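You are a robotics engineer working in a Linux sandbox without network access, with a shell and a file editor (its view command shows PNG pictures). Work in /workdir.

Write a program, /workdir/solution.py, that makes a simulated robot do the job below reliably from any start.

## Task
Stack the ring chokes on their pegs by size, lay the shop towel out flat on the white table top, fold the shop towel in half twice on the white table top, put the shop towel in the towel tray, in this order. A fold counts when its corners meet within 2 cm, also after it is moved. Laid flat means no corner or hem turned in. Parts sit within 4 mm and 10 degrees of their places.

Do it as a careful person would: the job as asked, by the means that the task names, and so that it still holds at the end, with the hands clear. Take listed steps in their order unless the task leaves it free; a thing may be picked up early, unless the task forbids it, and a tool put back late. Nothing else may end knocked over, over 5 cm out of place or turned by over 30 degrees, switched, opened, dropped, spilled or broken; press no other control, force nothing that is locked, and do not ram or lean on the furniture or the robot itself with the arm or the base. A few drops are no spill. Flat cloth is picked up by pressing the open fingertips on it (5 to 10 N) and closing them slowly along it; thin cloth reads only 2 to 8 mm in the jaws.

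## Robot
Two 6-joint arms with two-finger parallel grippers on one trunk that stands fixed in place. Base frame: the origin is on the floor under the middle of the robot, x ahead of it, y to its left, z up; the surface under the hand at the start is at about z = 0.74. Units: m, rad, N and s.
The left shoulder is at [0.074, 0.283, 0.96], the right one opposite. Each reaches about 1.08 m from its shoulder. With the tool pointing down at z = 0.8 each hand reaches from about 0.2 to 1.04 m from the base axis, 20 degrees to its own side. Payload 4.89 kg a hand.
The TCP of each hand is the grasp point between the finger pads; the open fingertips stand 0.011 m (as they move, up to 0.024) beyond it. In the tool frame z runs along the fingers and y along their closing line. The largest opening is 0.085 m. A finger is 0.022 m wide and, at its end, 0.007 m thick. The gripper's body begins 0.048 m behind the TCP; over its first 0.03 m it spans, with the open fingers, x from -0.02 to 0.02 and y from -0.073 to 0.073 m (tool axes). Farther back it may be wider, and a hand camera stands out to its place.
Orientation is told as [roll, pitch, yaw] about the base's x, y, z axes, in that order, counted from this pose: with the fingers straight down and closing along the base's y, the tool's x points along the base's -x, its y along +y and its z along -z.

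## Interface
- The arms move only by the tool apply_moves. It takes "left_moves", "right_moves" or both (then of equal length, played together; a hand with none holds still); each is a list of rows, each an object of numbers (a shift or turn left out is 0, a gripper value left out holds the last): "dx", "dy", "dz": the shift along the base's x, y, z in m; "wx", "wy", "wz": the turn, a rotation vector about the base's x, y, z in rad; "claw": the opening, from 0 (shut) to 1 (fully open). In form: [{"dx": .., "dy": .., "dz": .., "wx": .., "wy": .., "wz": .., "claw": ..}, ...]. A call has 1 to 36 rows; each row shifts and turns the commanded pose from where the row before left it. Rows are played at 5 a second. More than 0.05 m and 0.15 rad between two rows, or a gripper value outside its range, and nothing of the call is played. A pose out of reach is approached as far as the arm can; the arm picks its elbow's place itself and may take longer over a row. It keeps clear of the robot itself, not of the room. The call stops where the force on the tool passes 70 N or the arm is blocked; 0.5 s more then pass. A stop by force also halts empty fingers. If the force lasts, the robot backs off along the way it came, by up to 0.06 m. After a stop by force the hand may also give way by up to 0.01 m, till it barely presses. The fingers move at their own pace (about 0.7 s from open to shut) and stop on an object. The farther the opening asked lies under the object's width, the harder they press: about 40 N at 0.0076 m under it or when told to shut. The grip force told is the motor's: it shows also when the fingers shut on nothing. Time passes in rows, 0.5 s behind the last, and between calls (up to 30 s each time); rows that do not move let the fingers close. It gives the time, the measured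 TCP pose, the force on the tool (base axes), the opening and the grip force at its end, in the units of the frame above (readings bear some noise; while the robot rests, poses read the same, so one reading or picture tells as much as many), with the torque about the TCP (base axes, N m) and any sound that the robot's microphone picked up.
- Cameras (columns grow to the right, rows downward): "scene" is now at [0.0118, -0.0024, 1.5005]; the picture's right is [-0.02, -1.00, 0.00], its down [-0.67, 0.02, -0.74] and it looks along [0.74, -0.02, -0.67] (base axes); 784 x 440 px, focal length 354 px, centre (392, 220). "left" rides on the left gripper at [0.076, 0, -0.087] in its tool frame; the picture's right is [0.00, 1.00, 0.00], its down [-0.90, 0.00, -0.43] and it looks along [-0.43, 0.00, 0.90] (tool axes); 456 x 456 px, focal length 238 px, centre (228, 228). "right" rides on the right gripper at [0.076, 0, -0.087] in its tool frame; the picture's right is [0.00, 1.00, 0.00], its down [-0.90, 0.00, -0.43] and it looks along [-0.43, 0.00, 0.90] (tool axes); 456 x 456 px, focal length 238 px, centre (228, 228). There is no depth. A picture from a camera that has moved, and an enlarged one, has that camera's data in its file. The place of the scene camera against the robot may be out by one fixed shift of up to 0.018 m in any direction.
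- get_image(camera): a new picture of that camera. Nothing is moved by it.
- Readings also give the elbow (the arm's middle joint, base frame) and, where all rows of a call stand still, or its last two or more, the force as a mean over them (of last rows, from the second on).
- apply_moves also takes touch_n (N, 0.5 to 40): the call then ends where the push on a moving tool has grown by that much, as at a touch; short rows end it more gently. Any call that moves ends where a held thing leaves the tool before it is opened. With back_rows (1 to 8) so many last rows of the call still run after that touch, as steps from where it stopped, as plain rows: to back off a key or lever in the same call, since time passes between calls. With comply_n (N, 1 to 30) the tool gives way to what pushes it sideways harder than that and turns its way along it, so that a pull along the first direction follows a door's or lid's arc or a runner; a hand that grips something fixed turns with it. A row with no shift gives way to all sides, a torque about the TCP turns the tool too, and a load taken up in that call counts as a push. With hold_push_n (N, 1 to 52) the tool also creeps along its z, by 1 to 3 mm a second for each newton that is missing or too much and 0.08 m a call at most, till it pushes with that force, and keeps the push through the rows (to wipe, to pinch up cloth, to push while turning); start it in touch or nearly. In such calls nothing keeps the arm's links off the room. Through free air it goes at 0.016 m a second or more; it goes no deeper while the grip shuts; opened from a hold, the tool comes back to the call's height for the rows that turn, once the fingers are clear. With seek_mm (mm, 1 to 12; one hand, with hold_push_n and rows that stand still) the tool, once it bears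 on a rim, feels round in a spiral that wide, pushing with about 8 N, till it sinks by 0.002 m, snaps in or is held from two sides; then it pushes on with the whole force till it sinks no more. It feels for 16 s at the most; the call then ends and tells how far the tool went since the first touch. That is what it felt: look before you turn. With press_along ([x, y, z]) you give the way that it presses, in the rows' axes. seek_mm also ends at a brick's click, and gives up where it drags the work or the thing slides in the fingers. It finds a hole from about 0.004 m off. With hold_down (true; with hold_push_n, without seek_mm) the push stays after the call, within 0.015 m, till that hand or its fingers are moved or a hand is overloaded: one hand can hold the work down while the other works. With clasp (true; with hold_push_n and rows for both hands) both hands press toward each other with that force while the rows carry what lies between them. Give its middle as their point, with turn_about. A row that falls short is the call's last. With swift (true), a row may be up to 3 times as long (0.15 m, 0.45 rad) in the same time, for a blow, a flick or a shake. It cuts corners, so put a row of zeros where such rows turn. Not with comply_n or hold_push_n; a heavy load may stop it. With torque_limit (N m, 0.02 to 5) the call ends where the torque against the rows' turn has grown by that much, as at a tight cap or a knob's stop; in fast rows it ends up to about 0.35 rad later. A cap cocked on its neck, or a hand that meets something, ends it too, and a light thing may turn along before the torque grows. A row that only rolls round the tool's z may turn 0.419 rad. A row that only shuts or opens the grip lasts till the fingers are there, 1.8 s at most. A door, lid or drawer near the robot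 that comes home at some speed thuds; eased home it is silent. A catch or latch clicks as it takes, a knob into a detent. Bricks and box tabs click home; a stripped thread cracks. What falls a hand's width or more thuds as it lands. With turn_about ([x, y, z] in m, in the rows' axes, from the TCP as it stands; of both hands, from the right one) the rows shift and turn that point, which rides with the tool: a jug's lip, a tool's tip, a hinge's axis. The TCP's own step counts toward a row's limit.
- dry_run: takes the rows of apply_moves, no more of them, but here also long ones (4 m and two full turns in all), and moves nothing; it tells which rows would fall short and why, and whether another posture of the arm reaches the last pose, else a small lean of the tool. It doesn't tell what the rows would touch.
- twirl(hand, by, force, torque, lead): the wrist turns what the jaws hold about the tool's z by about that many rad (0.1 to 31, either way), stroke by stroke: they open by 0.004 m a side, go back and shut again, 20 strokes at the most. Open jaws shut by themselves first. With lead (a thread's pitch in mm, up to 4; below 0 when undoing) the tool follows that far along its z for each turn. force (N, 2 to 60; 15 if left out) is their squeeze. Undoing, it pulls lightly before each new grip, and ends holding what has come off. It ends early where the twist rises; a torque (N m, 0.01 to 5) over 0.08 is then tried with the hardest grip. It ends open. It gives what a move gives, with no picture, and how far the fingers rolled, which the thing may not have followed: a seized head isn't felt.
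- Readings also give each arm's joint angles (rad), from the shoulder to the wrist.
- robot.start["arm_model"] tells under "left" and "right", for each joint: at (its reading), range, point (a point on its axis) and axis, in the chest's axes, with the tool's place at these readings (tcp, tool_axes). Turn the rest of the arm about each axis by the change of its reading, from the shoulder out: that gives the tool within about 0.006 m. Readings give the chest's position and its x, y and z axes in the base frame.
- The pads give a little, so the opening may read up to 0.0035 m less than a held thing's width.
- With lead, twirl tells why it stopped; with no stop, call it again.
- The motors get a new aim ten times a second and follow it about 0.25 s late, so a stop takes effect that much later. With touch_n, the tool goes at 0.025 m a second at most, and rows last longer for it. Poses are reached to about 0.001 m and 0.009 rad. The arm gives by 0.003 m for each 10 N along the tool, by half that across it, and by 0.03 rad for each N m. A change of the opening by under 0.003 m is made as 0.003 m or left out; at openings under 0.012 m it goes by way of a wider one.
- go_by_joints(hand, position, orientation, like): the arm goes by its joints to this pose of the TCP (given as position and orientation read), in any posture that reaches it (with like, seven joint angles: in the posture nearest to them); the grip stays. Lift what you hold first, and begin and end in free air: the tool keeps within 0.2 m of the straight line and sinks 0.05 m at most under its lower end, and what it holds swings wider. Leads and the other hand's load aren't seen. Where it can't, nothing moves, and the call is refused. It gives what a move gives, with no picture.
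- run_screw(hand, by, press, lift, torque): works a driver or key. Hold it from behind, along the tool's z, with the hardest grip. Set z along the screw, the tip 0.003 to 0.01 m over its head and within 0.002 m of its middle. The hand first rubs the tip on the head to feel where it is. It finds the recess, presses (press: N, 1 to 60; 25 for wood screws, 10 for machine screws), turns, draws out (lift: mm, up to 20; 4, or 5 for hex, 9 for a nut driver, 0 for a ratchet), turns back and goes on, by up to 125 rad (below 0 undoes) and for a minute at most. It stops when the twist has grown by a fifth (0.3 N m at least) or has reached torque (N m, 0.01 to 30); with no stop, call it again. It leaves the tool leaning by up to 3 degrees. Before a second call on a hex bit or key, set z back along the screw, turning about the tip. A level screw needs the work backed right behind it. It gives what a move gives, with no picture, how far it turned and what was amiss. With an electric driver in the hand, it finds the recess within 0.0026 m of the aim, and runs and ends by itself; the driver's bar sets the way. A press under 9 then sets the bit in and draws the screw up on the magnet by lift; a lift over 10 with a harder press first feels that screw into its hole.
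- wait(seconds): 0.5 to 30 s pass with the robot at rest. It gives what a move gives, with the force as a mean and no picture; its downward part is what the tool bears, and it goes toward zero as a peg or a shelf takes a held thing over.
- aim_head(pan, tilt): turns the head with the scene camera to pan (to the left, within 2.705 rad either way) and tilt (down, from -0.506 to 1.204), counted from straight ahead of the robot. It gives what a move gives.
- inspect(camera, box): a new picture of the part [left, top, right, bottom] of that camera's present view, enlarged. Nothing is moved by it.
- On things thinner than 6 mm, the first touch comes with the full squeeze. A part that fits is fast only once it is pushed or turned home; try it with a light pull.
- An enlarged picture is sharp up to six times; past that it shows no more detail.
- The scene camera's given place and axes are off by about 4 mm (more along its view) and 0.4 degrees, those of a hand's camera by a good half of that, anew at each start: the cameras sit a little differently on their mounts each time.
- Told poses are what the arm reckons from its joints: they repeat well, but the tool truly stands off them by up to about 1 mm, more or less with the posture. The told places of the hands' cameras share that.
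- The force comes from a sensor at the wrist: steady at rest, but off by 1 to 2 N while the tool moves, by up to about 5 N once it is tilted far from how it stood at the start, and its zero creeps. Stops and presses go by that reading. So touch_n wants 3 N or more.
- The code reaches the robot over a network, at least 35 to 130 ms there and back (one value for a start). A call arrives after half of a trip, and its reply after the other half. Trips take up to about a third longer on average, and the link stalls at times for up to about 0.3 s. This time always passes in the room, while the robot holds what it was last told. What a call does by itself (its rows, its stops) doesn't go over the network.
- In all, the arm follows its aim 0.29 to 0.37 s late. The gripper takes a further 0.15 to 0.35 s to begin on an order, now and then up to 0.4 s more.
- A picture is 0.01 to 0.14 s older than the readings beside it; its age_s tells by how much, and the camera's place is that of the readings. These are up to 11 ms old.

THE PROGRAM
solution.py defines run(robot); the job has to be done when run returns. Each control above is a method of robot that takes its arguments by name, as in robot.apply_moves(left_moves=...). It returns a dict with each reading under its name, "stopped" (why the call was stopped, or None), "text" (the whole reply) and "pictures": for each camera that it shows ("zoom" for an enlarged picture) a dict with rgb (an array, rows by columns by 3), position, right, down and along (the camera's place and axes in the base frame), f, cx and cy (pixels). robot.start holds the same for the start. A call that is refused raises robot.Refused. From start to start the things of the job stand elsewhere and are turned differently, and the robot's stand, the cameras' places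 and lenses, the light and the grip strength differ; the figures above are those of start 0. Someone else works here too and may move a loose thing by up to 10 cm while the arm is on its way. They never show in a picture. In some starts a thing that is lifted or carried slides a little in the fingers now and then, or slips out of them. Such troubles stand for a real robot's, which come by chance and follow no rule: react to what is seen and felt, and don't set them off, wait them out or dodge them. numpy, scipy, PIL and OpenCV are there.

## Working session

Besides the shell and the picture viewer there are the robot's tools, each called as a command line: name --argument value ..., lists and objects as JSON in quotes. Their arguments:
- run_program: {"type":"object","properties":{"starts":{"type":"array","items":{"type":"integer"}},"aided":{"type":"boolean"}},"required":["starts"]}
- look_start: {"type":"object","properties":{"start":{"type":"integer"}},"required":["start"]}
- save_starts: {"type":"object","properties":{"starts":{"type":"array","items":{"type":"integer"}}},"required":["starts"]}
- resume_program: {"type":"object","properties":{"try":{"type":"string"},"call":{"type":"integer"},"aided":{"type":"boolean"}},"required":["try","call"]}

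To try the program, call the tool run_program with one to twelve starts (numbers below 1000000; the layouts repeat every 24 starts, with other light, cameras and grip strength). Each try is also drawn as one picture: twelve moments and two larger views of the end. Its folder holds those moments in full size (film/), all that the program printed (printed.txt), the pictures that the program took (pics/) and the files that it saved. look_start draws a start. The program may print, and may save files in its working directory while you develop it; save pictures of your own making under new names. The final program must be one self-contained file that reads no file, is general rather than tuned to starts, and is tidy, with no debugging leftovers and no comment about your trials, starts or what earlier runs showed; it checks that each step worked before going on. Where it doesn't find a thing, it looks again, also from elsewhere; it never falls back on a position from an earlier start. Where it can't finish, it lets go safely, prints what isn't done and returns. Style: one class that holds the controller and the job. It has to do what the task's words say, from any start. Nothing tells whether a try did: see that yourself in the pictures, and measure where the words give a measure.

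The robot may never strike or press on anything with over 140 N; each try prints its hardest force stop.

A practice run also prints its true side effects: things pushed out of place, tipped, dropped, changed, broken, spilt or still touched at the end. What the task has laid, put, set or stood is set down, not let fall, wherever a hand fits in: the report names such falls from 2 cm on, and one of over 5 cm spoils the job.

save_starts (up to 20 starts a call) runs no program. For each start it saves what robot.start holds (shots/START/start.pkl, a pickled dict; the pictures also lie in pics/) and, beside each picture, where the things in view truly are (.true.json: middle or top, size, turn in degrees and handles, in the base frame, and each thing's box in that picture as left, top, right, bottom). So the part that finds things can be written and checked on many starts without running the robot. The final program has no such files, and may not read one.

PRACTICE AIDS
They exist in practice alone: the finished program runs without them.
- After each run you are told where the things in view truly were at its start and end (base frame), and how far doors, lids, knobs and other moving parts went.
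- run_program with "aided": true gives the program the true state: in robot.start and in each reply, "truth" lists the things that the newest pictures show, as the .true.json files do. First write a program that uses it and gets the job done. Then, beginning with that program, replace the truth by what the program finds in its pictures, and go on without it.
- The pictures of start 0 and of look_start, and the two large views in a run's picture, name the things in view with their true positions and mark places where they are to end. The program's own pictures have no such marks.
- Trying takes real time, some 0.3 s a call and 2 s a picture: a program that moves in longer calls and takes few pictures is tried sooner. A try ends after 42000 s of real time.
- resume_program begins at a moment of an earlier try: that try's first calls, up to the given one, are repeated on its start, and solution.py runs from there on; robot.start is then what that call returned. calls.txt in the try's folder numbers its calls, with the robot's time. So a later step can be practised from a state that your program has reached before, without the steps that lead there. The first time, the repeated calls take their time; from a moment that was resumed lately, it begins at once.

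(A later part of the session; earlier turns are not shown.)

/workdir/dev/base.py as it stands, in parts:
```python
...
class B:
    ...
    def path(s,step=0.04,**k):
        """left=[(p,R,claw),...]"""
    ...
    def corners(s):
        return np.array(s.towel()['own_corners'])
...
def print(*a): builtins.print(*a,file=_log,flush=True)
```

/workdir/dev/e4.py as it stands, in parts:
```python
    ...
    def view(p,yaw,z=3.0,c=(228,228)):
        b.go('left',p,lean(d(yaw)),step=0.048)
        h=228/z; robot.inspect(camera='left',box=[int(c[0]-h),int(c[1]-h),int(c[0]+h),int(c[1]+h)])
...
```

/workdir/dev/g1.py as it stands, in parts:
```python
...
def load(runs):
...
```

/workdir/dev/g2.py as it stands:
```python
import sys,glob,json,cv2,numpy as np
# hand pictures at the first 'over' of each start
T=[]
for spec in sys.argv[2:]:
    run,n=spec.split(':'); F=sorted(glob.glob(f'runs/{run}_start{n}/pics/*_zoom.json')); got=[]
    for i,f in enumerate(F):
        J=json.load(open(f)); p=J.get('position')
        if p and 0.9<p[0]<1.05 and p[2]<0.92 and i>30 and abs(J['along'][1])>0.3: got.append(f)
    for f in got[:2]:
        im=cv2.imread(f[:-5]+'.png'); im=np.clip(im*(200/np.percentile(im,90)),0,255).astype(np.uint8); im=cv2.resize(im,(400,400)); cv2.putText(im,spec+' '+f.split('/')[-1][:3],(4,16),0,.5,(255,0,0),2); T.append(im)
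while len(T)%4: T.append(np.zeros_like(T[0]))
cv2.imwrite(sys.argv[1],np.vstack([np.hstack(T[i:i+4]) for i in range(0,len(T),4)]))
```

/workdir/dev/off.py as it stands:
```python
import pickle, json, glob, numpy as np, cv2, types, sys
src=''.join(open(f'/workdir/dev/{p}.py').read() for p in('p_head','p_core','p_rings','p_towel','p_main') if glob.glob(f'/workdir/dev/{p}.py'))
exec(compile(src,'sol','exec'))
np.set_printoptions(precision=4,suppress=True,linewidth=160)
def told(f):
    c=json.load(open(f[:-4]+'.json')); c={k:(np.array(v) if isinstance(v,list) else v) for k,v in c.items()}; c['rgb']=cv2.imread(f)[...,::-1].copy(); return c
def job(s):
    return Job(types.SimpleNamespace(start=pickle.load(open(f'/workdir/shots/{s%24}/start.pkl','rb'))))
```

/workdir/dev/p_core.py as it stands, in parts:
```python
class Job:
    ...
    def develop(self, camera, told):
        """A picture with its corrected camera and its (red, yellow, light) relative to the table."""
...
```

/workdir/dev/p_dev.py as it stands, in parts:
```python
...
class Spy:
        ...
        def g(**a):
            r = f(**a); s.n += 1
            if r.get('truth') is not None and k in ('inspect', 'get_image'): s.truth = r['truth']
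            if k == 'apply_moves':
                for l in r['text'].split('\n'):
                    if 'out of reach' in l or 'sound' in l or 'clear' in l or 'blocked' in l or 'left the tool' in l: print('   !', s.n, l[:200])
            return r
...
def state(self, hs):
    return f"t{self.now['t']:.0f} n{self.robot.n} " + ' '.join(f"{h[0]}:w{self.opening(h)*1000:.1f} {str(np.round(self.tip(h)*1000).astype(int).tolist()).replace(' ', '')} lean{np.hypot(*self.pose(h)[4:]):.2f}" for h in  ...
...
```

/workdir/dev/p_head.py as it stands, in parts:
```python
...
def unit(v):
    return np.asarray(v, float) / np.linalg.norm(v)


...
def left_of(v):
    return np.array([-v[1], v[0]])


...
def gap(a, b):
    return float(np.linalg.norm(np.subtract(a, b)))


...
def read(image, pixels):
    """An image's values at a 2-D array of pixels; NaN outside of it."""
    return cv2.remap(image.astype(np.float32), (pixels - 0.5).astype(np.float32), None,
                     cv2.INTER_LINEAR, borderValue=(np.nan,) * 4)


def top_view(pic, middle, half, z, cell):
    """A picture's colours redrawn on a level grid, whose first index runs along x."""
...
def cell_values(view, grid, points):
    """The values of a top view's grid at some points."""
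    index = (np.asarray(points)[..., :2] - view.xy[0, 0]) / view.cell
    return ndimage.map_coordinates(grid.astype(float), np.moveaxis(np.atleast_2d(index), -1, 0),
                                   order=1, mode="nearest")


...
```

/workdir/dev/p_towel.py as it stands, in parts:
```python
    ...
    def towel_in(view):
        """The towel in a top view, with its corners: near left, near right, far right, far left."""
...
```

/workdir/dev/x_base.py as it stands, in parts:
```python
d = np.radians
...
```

View /workdir/dev/v.png

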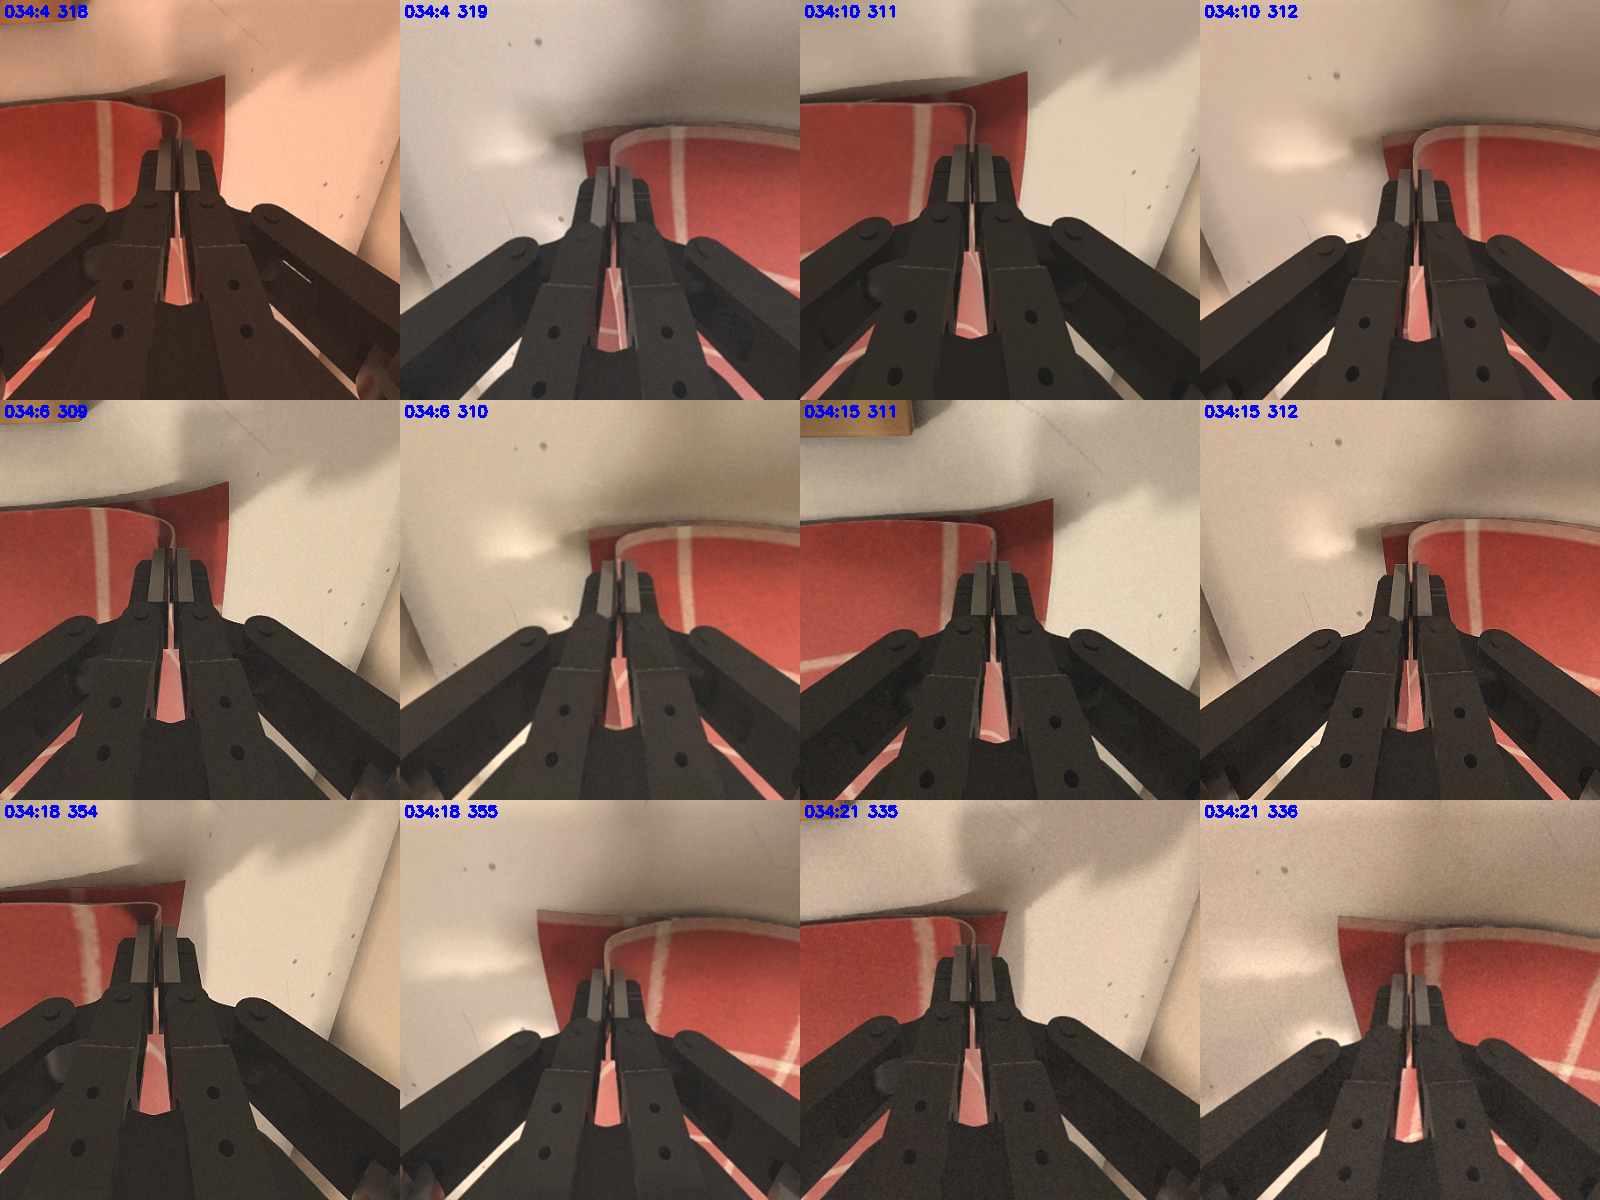

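```bash
cd /workdir; cat dev/base.py 2>/dev/null | head -40; cat dev/mock.py | head -60; cat dev/tv.py
```

```text
import numpy as np, cv2, time
from scipy.spatial.transform import Rotation as Rot
def RZ(a): return Rot.from_rotvec([0,0,a])
def lean(yaw,tilt=0.0,toward=0.0):
    """yaw about z then lean so that fingertips point toward azimuth `toward`"""
    ax=np.array([np.sin(toward),-np.cos(toward),0.0])
    return Rot.from_rotvec(ax*tilt)*RZ(yaw)
class B:
    def __init__(s,robot):
        s.robot=robot; s.r=robot.start; s.truth=robot.start.get('truth')
        if 'left_position' not in s.r: s.r=robot.wait(seconds=0.5)
        s.claw={h:min(1,s.r[h+'_gripper_width']/0.085) for h in('left','right')}
    def pos(s,h): return np.array(s.r[h+'_position'])
    def rot(s,h): return Rot.from_euler('xyz',s.r[h+'_orientation'])
    def call(s,**k):
        s.r=s.robot.apply_moves(**k)
        if s.r['stopped']: print('  stopped:',s.r['stopped'])
        for l in s.r['text'].split('\n'):
            if 'out of reach' in l or 'sound' in l or 'kept' in l or 'clear' in l: print('  ',l)
        return s.r
    def path(s,step=0.04,**k):
        """left=[(p,R,claw),...]"""
        hs=[h for h in('left','right') if k.get(h)]
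        W={h:k.pop(h) for h in hs}
        cur={h:(s.pos(h),s.rot(h)) for h in hs}; rows={h:[] for h in hs}
        for i in range(len(W[hs[0]])):
            n=1;D={}
            for h in hs:
                w=W[h][i]; p=cur[h][0] if w[0] is None else np.array(w[0],float); R=w[1] if len(w)>1 and w[1] is not None else cur[h][1]
                d=p-cur[h][0]; v=(R*cur[h][1].inv()).as_rotvec(); D[h]=(d,v,w[2] if len(w)>2 else None); cur[h]=(p,R)
                n=max(n,int(np.ceil(np.linalg.norm(d)/step)),int(np.ceil(np.linalg.norm(v)/0.14)))
            for h in hs:
                d,v,c=D[h]; row=dict(zip(('dx','dy','dz','wx','wy','wz'),map(float,np.r_[d,v]/n)))
                if c is not None: row['claw']=float(c); s.claw[h]=c
                rows[h]+=[row]*n
        for i in range(0,len(rows[hs[0]]),36):
            s.call(**{h+'_moves':rows[h][i:i+36] for h in hs},**k)
            if s.r['stopped']: break
    def go(s,h,p,R=None,claw=None,**k): s.path(**{h:[(p,R,claw)]},**k)
    def st(s,h,tag=''):
# kinematic mock to shake out exceptions and signs
from off import *
import builtins
class Mock:
    class Refused(Exception): pass
    def __init__(s, n=0):
        s.start = pickle.load(open(f'/workdir/shots/{n}/start.pkl','rb')); s.st = {k:v for k,v in s.start.items() if k not in('pictures','arm_model')}; s.n=0; s.truth=None; s.verbose=True
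    def apply_moves(s, **k):
        s.n+=1; st=dict(s.st); st['stopped']=None; st['text']=''
        L=[len(k[h+'_moves']) for h in HANDS if h+'_moves' in k]; assert len(set(L))==1 and 1<=L[0]<=36, L
        for h in HANDS:
            for r in k.get(h+'_moves',[]):
                d=np.array([r.get(a,0) for a in ROW_KEYS]); assert np.linalg.norm(d[:3])<=.05 and np.linalg.norm(d[3:])<=.15,d
                st[h+'_position']=np.array(st[h+'_position'])+d[:3]
                st[h+'_orientation']=(Rotation.from_rotvec(d[3:])*Rotation.from_euler('xyz',st[h+'_orientation'])).as_euler('xyz')
                if 'claw' in r: assert 0<=r['claw']<=1; st[h+'_gripper_width']=max(.002,r['claw']*.085)
        sp=gap(st['left_position'][:2],st['right_position'][:2]); T=3.0*(sp>.3)*(sp<.5)
        st['left_force']=[0,-T,0]; st['right_force']=[0,T,0]
        st['t']+=L[0]*.2+.6; s.st=st; return st
def fake(corners):
    cell=.001; mid=np.mean(corners,axis=0); steps=np.arange(-310,311)*cell
    xy=np.stack(np.meshgrid(steps,steps,indexing='ij'),-1)+mid
    m=np.zeros(xy.shape[:2],np.uint8); cv2.fillPoly(m,[np.round((np.array(corners)-xy[0,0])/cell)[:,::-1].astype(np.int32)],1)
    col=np.zeros(xy.shape[:2]+(3,),np.float32); col[m>0]=(.6,.02,0)
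    return Job.towel_in(SimpleNamespace(xy=xy,cell=cell,colours=col))
def rect(x0,x1,y0,y1): return [(x0,y1),(x0,y0),(x1,y0),(x1,y1)]
def mkjob(n=0):
    j=Job(Mock(n)); j.P={}; j.table=np.array([[.6,-.77],[1.18,.51]])
    j.board=SimpleNamespace(middle=np.array([.92,.235]),across=np.array([1.,0]),half=np.array([.04,.1]))
    j.vs_towel=j.vs_points=lambda *a:''
    j.state=lambda hs:' '.join(f"{h[0]}:{np.round(j.tip(h)*1000).astype(int).tolist()} yaw{j.pose(h)[3]:.2f} lean{np.round(j.pose(h)[4:],2)}" for h in hs)
    j.look_around=lambda *a,**k:None
    mv=j.move
    def move(paths,**k):
        r=mv(paths,**k)
        if j.robot.verbose: print('     >',j.state(paths))
        return r
    j.move=move
    return j
TRAY=SimpleNamespace(middle=np.array([.795,-.535]),along=np.array([1.,0]),corners=np.array(rect(.64,.95,-.67,-.40)),half=np.array([.155,.135]))
# tv.py out run starts idxs : montage of zoom pictures
import sys,glob,cv2,numpy as np
out,run=sys.argv[1:3]; S=sys.argv[3].split(','); I=[int(i) for i in sys.argv[4].split(',')]; H=int(sys.argv[5]) if len(sys.argv)>5 else 260
rows=[]
for s in S:
    F=sorted(glob.glob(f'runs/{run}_start{s}/pics/*zoom.png')); r=[]
    for i in I:
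        W=int(H*1.45)
        if -len(F)<=i<len(F):
            im=cv2.imread(F[i]); h,w=im.shape[:2]
            if w>h*1.45: c=int((w-h*1.45)/2); im=im[:,c:w-c]
            k=H/h; im=cv2.resize(im,(min(W,int(im.shape[1]*k)),H),interpolation=cv2.INTER_AREA); im=np.clip(im*1.25,0,255).astype(np.uint8)
            im=np.pad(im,((0,0),(0,W-im.shape[1]),(0,0)))
            cv2.putText(im,f'{s}:{i} {F[i][-12:-9]}',(4,16),0,.5,(0,255,255),1)
        else: im=np.zeros((H,W,3),np.uint8)
        r.append(im)
    rows.append(np.hstack(r))
cv2.imwrite(out,np.vstack(rows))
```

```bash
cd /workdir; cat dev/off.py; cat > dev/g3.py <<'E'
from off import *
import glob,json,re
sys.path.insert(0,'/workdir/dev')
def told(f):
    J=json.load(open(f)); d={k:(np.array(v) if isinstance(v,list) else v) for k,v in J.items()}; d['rgb']=cv2.imread(f[:-5]+'.png')[...,::-1].copy(); return d
def jobof(run,n):
    S=pickle.load(open(f'/workdir/runs/{run}_start{n}/state.pkl','rb')); j=Job.__new__(Job); j.__dict__.update(S); return j
def zooms(run,n): return sorted(glob.glob(f'/workdir/runs/{run}_start{n}/pics/*_zoom.json'))
def over_pics(run,n):
    F=zooms(run,n); got=[]
    for i,f in enumerate(F):
        J=json.load(open(f)); p=J.get('position')
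        if p and 0.78<p[0]<1.05 and p[2]<0.92 and i>30 and abs(J['along'][1])>0.3: got.append(i)
    return F,got
def show(view):
    c=np.nan_to_num(view.colours); return np.clip(np.dstack([c[...,1]*200+100,c[...,2]*100+200,c[...,0]*250]),0,255).astype(np.uint8)[::-1,::-1]
def rgb_view(pic,middle,half,z,cell):
    p=SimpleNamespace(**vars(pic)); p.colours=pic.told['rgb'].astype(np.float32); v=top_view(p,middle,half,z,cell); im=np.nan_to_num(v.colours)[::-1,::-1,::-1]
    return np.clip(im*200/np.percentile(im,92),0,255).astype(np.uint8)
if __name__=='__main__':
    T=[]
    for n in (4,18,23):
        j=jobof('034',n); F,g=over_pics('034',n)
        for k in (g[0]-4,g[0]+2):
            pic=j.develop('scene',told(F[k])); T.append(rgb_view(pic,(.83,-.07),(.27,.24),.742,.001))
    cv2.imwrite('/workdir/dev/v.png',np.vstack([np.hstack(T[0::2]),np.hstack(T[1::2])]))
E
cd dev; python3 g3.py
```

```text
import pickle, json, glob, numpy as np, cv2, types, sys
src=''.join(open(f'/workdir/dev/{p}.py').read() for p in('p_head','p_core','p_rings','p_towel','p_main') if glob.glob(f'/workdir/dev/{p}.py'))
exec(compile(src,'sol','exec'))
np.set_printoptions(precision=4,suppress=True,linewidth=160)
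def told(f):
    c=json.load(open(f[:-4]+'.json')); c={k:(np.array(v) if isinstance(v,list) else v) for k,v in c.items()}; c['rgb']=cv2.imread(f)[...,::-1].copy(); return c
def job(s):
    return Job(types.SimpleNamespace(start=pickle.load(open(f'/workdir/shots/{s%24}/start.pkl','rb'))))
```

View /workdir/dev/v.png

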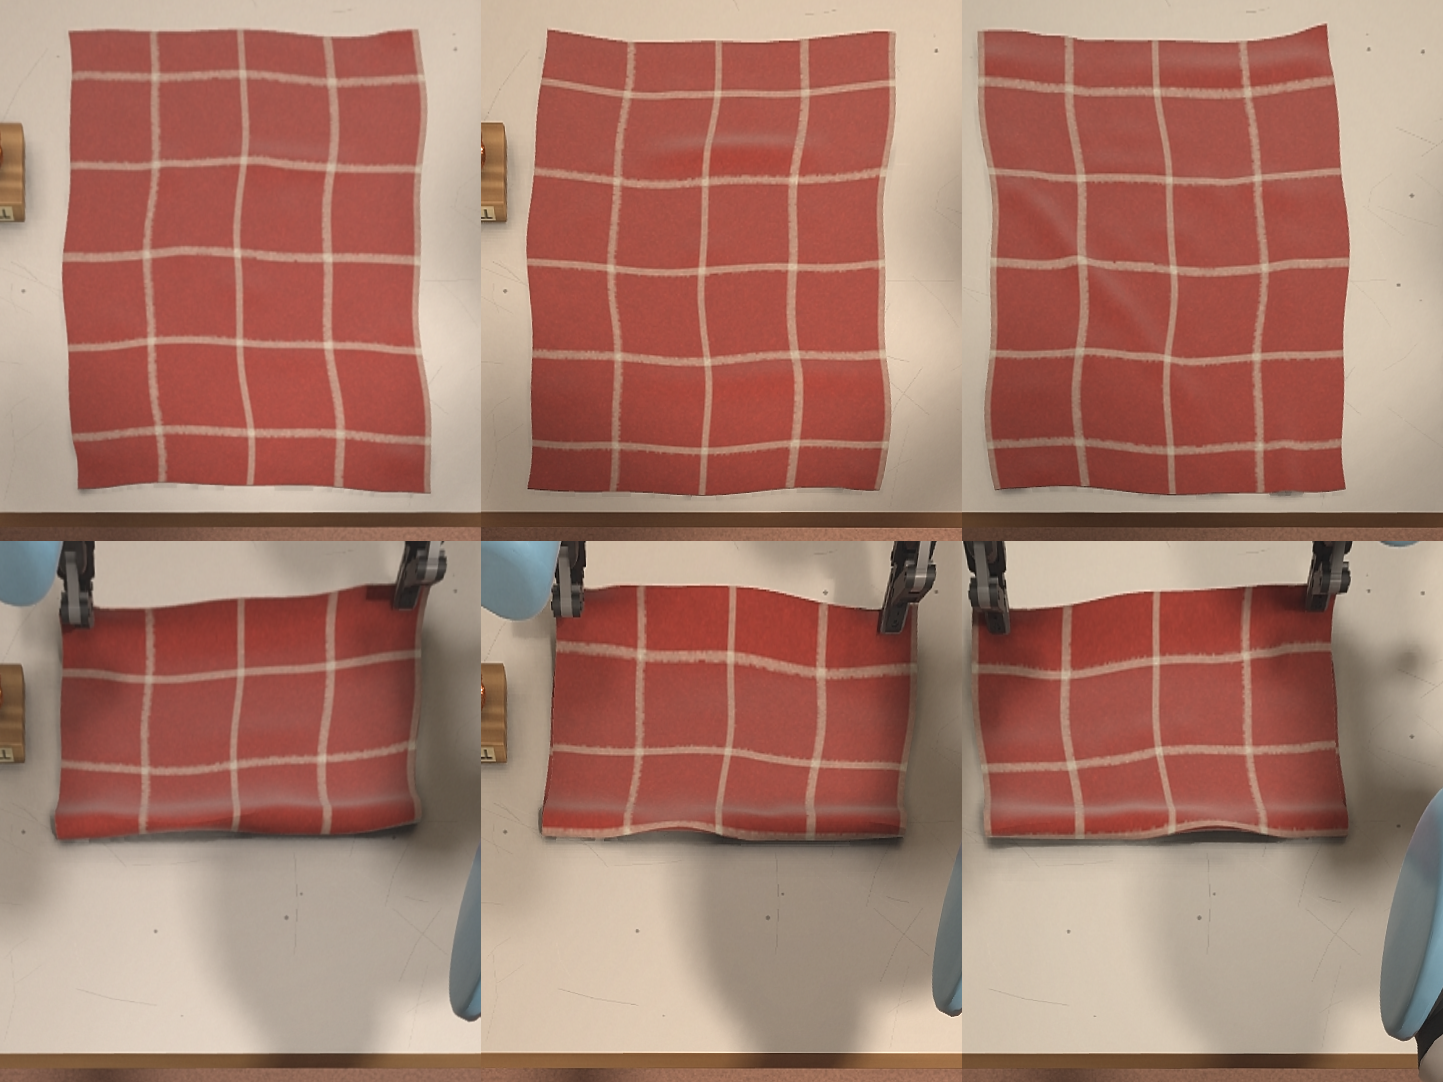

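```bash
cd /workdir/dev; cat > g4.py <<'E'
from g3 import *
import os; os.chdir('/workdir'); import g1
np.set_printoptions(linewidth=220,precision=1,suppress=True)
def stripes(view,a,b):
    """distances from a along a->b of pale cross stripes"""
    way=unit(b-a); s=np.arange(0,gap(a,b),.001); pts=a+s[:,None,None]*way+np.arange(-.01,.0101,.002)[None,:,None]*left_of(way)
    red=cell_values(view,np.nan_to_num(view.colours[...,0]),pts).mean(axis=1)
    pale=red<0.6*np.median(red); lab,_=ndimage.label(pale)
    return np.array([s[r].mean() for (r,) in ndimage.find_objects(lab) if r.start>0 and r.stop<len(s) and 2<r.stop-r.start<16])
R={r['n']:r for r in g1.load(['034'])}
out=[]
for n,r in R.items():
    j=jobof('034',n); F,g=over_pics('034',n); L=open(f'runs/034_start{n}/log.txt').read()
    flat,take,held,over=[j.develop('scene',told(F[g[0]+k])) for k in (-3,-2,-1,2)]
    mid=np.array([.82,-.06]); tv=lambda p,z:top_view(p,mid,.31,j.table_z+z,.001)
    tf,tt=Job.towel_in(tv(flat,.002)),Job.towel_in(tv(take,.002)); vo=tv(over,.004); vh=tv(held,.002); row=[]
    for i,(a,b) in enumerate(((0,3),(1,2))):
        def line(t):
            inw=unit(t.corners[1-a]-t.corners[a])*.035; return t.corners[a]+inw,t.corners[b]+inw
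        d=stripes(tf.view,*line(tf)); A,B=line(tt); dt=stripes(tt.view,A,B); way=unit(B-A)
        so=stripes(vo,A+way*.25,B)+.25; so=so[np.abs(so-.32).argmin()]
        pred=(A+way*(so+d[1]))[0]*1000; far=tt.corners[b][0]*1000
        row.append((pred-r['near3'][i,0],far-r['far3'][i,0],pred-far,(r['near3']-r['far3'])[i,0]))
        print(n,i,d*1000,round(gap(*line(tf))*1000),dt*1000,round(so*1000,1),np.array(row[-1]))
    out.append(row)
out=np.array(out); e=out[...,2]-out[...,3]; print('per side',e.mean(0),e.std(0),'mean of both',e.mean(1),e.mean(),e.mean(1).std())
print('landing only',out[...,0].mean(1),out[...,0].mean(1).std())
E
python3 g4.py
```

```text
4 0 [ 54.  142.5 231.5 322.5 412.5] 457 [ 55.  144.  233.  324.  414.5] 302.0 [ -5.9  -2.8 -14.1 -11. ]
4 1 [ 52.  142.5 232.5 322.5 410.5] 461 [ 56.  146.5 236.5 326.5 415.5] 317.5 [-7.8 -0.4 -4.4  3. ]
6 0 [ 52.5 141.5 230.5 321.  411.5] 456 [ 53.5 142.5 231.5 323.  413.5] 296.5 [ -5.   -0.5 -19.5 -15. ]
6 1 [ 52.  142.  232.5 323.  411.5] 462 [ 55.  145.5 235.5 327.  415.5] 314.5 [-8.6  0.9 -7.6  2. ]
10 0 [ 53.  141.5 229.5 321.5 412.5] 456 [ 55.  143.5 233.  324.5 415.5] 311.0 [-6.  -2.3 -6.7 -3. ]
10 1 [ 53.  143.5 234.  325.  414. ] 462 [ 55.  145.5 236.  326.5 416. ] 319.0 [-5.5 -1.3 -0.2  4. ]
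11 0 [ 54.  142.5 231.5 323.  413.5] 459 [ 54.  142.5 232.  323.  414.5] 303.0 [ -6.4  -0.3 -13.1  -7. ]
11 1 [ 53.  144.  233.5 324.  413. ] 463 [ 57.  148.  237.5 328.  417.5] 319.0 [-5.7  1.9 -3.6  4. ]
15 0 [ 53.  141.5 230.5 322.  413. ] 457 [ 55.5 144.5 233.5 325.5 416.5] 310.0 [-5.  2. -9. -2.]
15 1 [ 52.  142.5 233.  324.  413.5] 462 [ 55.  146.  236.5 327.  416.5] 320.0 [-4.2  2.1 -2.3  4. ]
17 0 [ 43. 134. 225. 314. 403.] 461 [ 46.5 137.5 228.  317.5 407. ] 323.0 [-9.  -0.3 -7.7  1. ]
17 1 [ 44.5 134.  224.5 315.  406. ] 459 [ 48.5 136.5 227.  318.  409. ] 308.0 [ -7.3  -1.4 -19.9 -14. ]
18 0 [ 43.5 134.5 224.5 313.5 402. ] 460 [ 46.5 137.5 227.5 317.  406. ] 318.0 [ -5.8  -0.2 -11.6  -6. ]
18 1 [ 44.5 133.  222.5 313.  402. ] 456 [ 46.5 135.  224.5 315.  405. ] 302.5 [ -3.9  -4.1 -22.7 -23. ]
19 0 [ 43.  134.  224.  313.5 401.5] 460 [ 47.  137.5 228.  317.5 407. ] 320.0 [-6.1 -1.4 -9.7 -5. ]
19 1 [ 45.5 133.5 223.5 314.  404. ] 456 [ 46.5 135.  225.  316.  406. ] 307.0 [ -2.4  -3.  -17.4 -18. ]
20 0 [ 43.5 134.5 225.  314.  402.5] 460 [ 46.5 137.  227.5 317.  406. ] 318.0 [-5.8 -1.9 -9.9 -6. ]
20 1 [ 45.5 134.  224.  315.  406. ] 459 [ 47.5 135.  225.5 316.  407. ] 305.0 [ -2.9  -1.5 -21.4 -20. ]
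21 0 [ 43.5 134.5 225.  314.  403. ] 461 [ 46.5 137.5 228.  317.  406. ] 323.0 [-5.6 -1.1 -6.4 -2. ]
21 1 [ 45.5 134.  224.5 315.5 406. ] 458 [ 47.  135.  225.  316.  406.5] 314.0 [ -3.3  -1.6 -10.6  -9. ]
22 0 [ 44. 135. 226. 315. 404.] 463 [ 47.  138.  229.  318.5 408. ] 325.5 [-4.3  1.6 -5.8  0. ]
22 1 [ 45.  133.5 224.  315.  405.5] 458 [ 46.5 135.  225.5 317.  408. ] 314.0 [ -2.3   0.7 -12.9 -10. ]
23 0 [ 44.  132.  223.5 313.5 403. ] 455 [ 48.5 137.  227.5 318.5 408. ] 303.0 [ -4.9  -3.6 -25.3 -24. ]
23 1 [ 43.  134.  225.5 314.  403. ] 466 [ 46.  137.  228.5 317.5 406.5] 319.5 [ -7.    4.3 -15.3  -4. ]
per side [-4.9 -4.8] [1.9 3.7] mean of both [-5.3 -7.  -3.9 -6.9 -6.7 -7.3 -2.7 -2.1 -2.6 -3.  -4.4 -6.3] -4.8435959135630595 1.8726330192906648
landing only [-6.8 -6.8 -5.7 -6.1 -4.6 -8.1 -4.8 -4.3 -4.3 -4.4 -3.3 -5.9] 1.3338691380867365
```

```bash
cd /workdir; cat > dev/g5.py <<'E'
# side pictures redrawn on upright planes with a 10 mm grid
import sys,pickle,cv2,numpy as np
out,run,tag=sys.argv[1:4]; T=[]
for n in sys.argv[4].split(','):
    try: P=pickle.load(open(f'runs/{run}_start{n}/side_{tag}.pkl','rb'))
    except Exception: continue
    im=np.clip(P['rgb'][...,::-1]*(210/np.percentile(P['rgb'],90)),0,255).astype(np.uint8).copy()
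    def pr(p): l=(np.array(p)-P['position'])@P['axes'].T; return tuple(np.round(P['centre']+P['f']*l[:2]/l[2]).astype(int).tolist())
    s=np.r_[P['spot'],.755]; ax=(0,1,0) if tag=='traynear' else (1,0,0)
    a,b=np.array(pr(s)),np.array(pr(s+.02*np.array(ax))); c,d=np.array(pr(s)),np.array(pr(s+(0,0,.02)))
    cv2.line(im,(20,430),(20+int(np.linalg.norm(b-a)),430),(0,255,0),3); cv2.line(im,(20,420),tuple(int(v) for v in (20,420)+(d-c)),(255,255,0),3)
    v=open(f'runs/{run}_start{n}/log.txt').readline().strip()
    cv2.putText(im,v,(4,18),0,.6,(255,0,0),2); T.append(cv2.resize(im,(400,400)))
while len(T)%4: T.append(np.zeros_like(T[0]))
cv2.imwrite(out,np.vstack([np.hstack(T[i:i+4]) for i in range(0,len(T),4)]))
E
python3 dev/g5.py dev/v.png 034 fold 4,6,10,11,15,17,18,19,21,22,23; python3 dev/g5.py dev/v2.png 034 trayside 4,6,10,11,15,17,18,19,21,22,23
```

```text
(no output)
```

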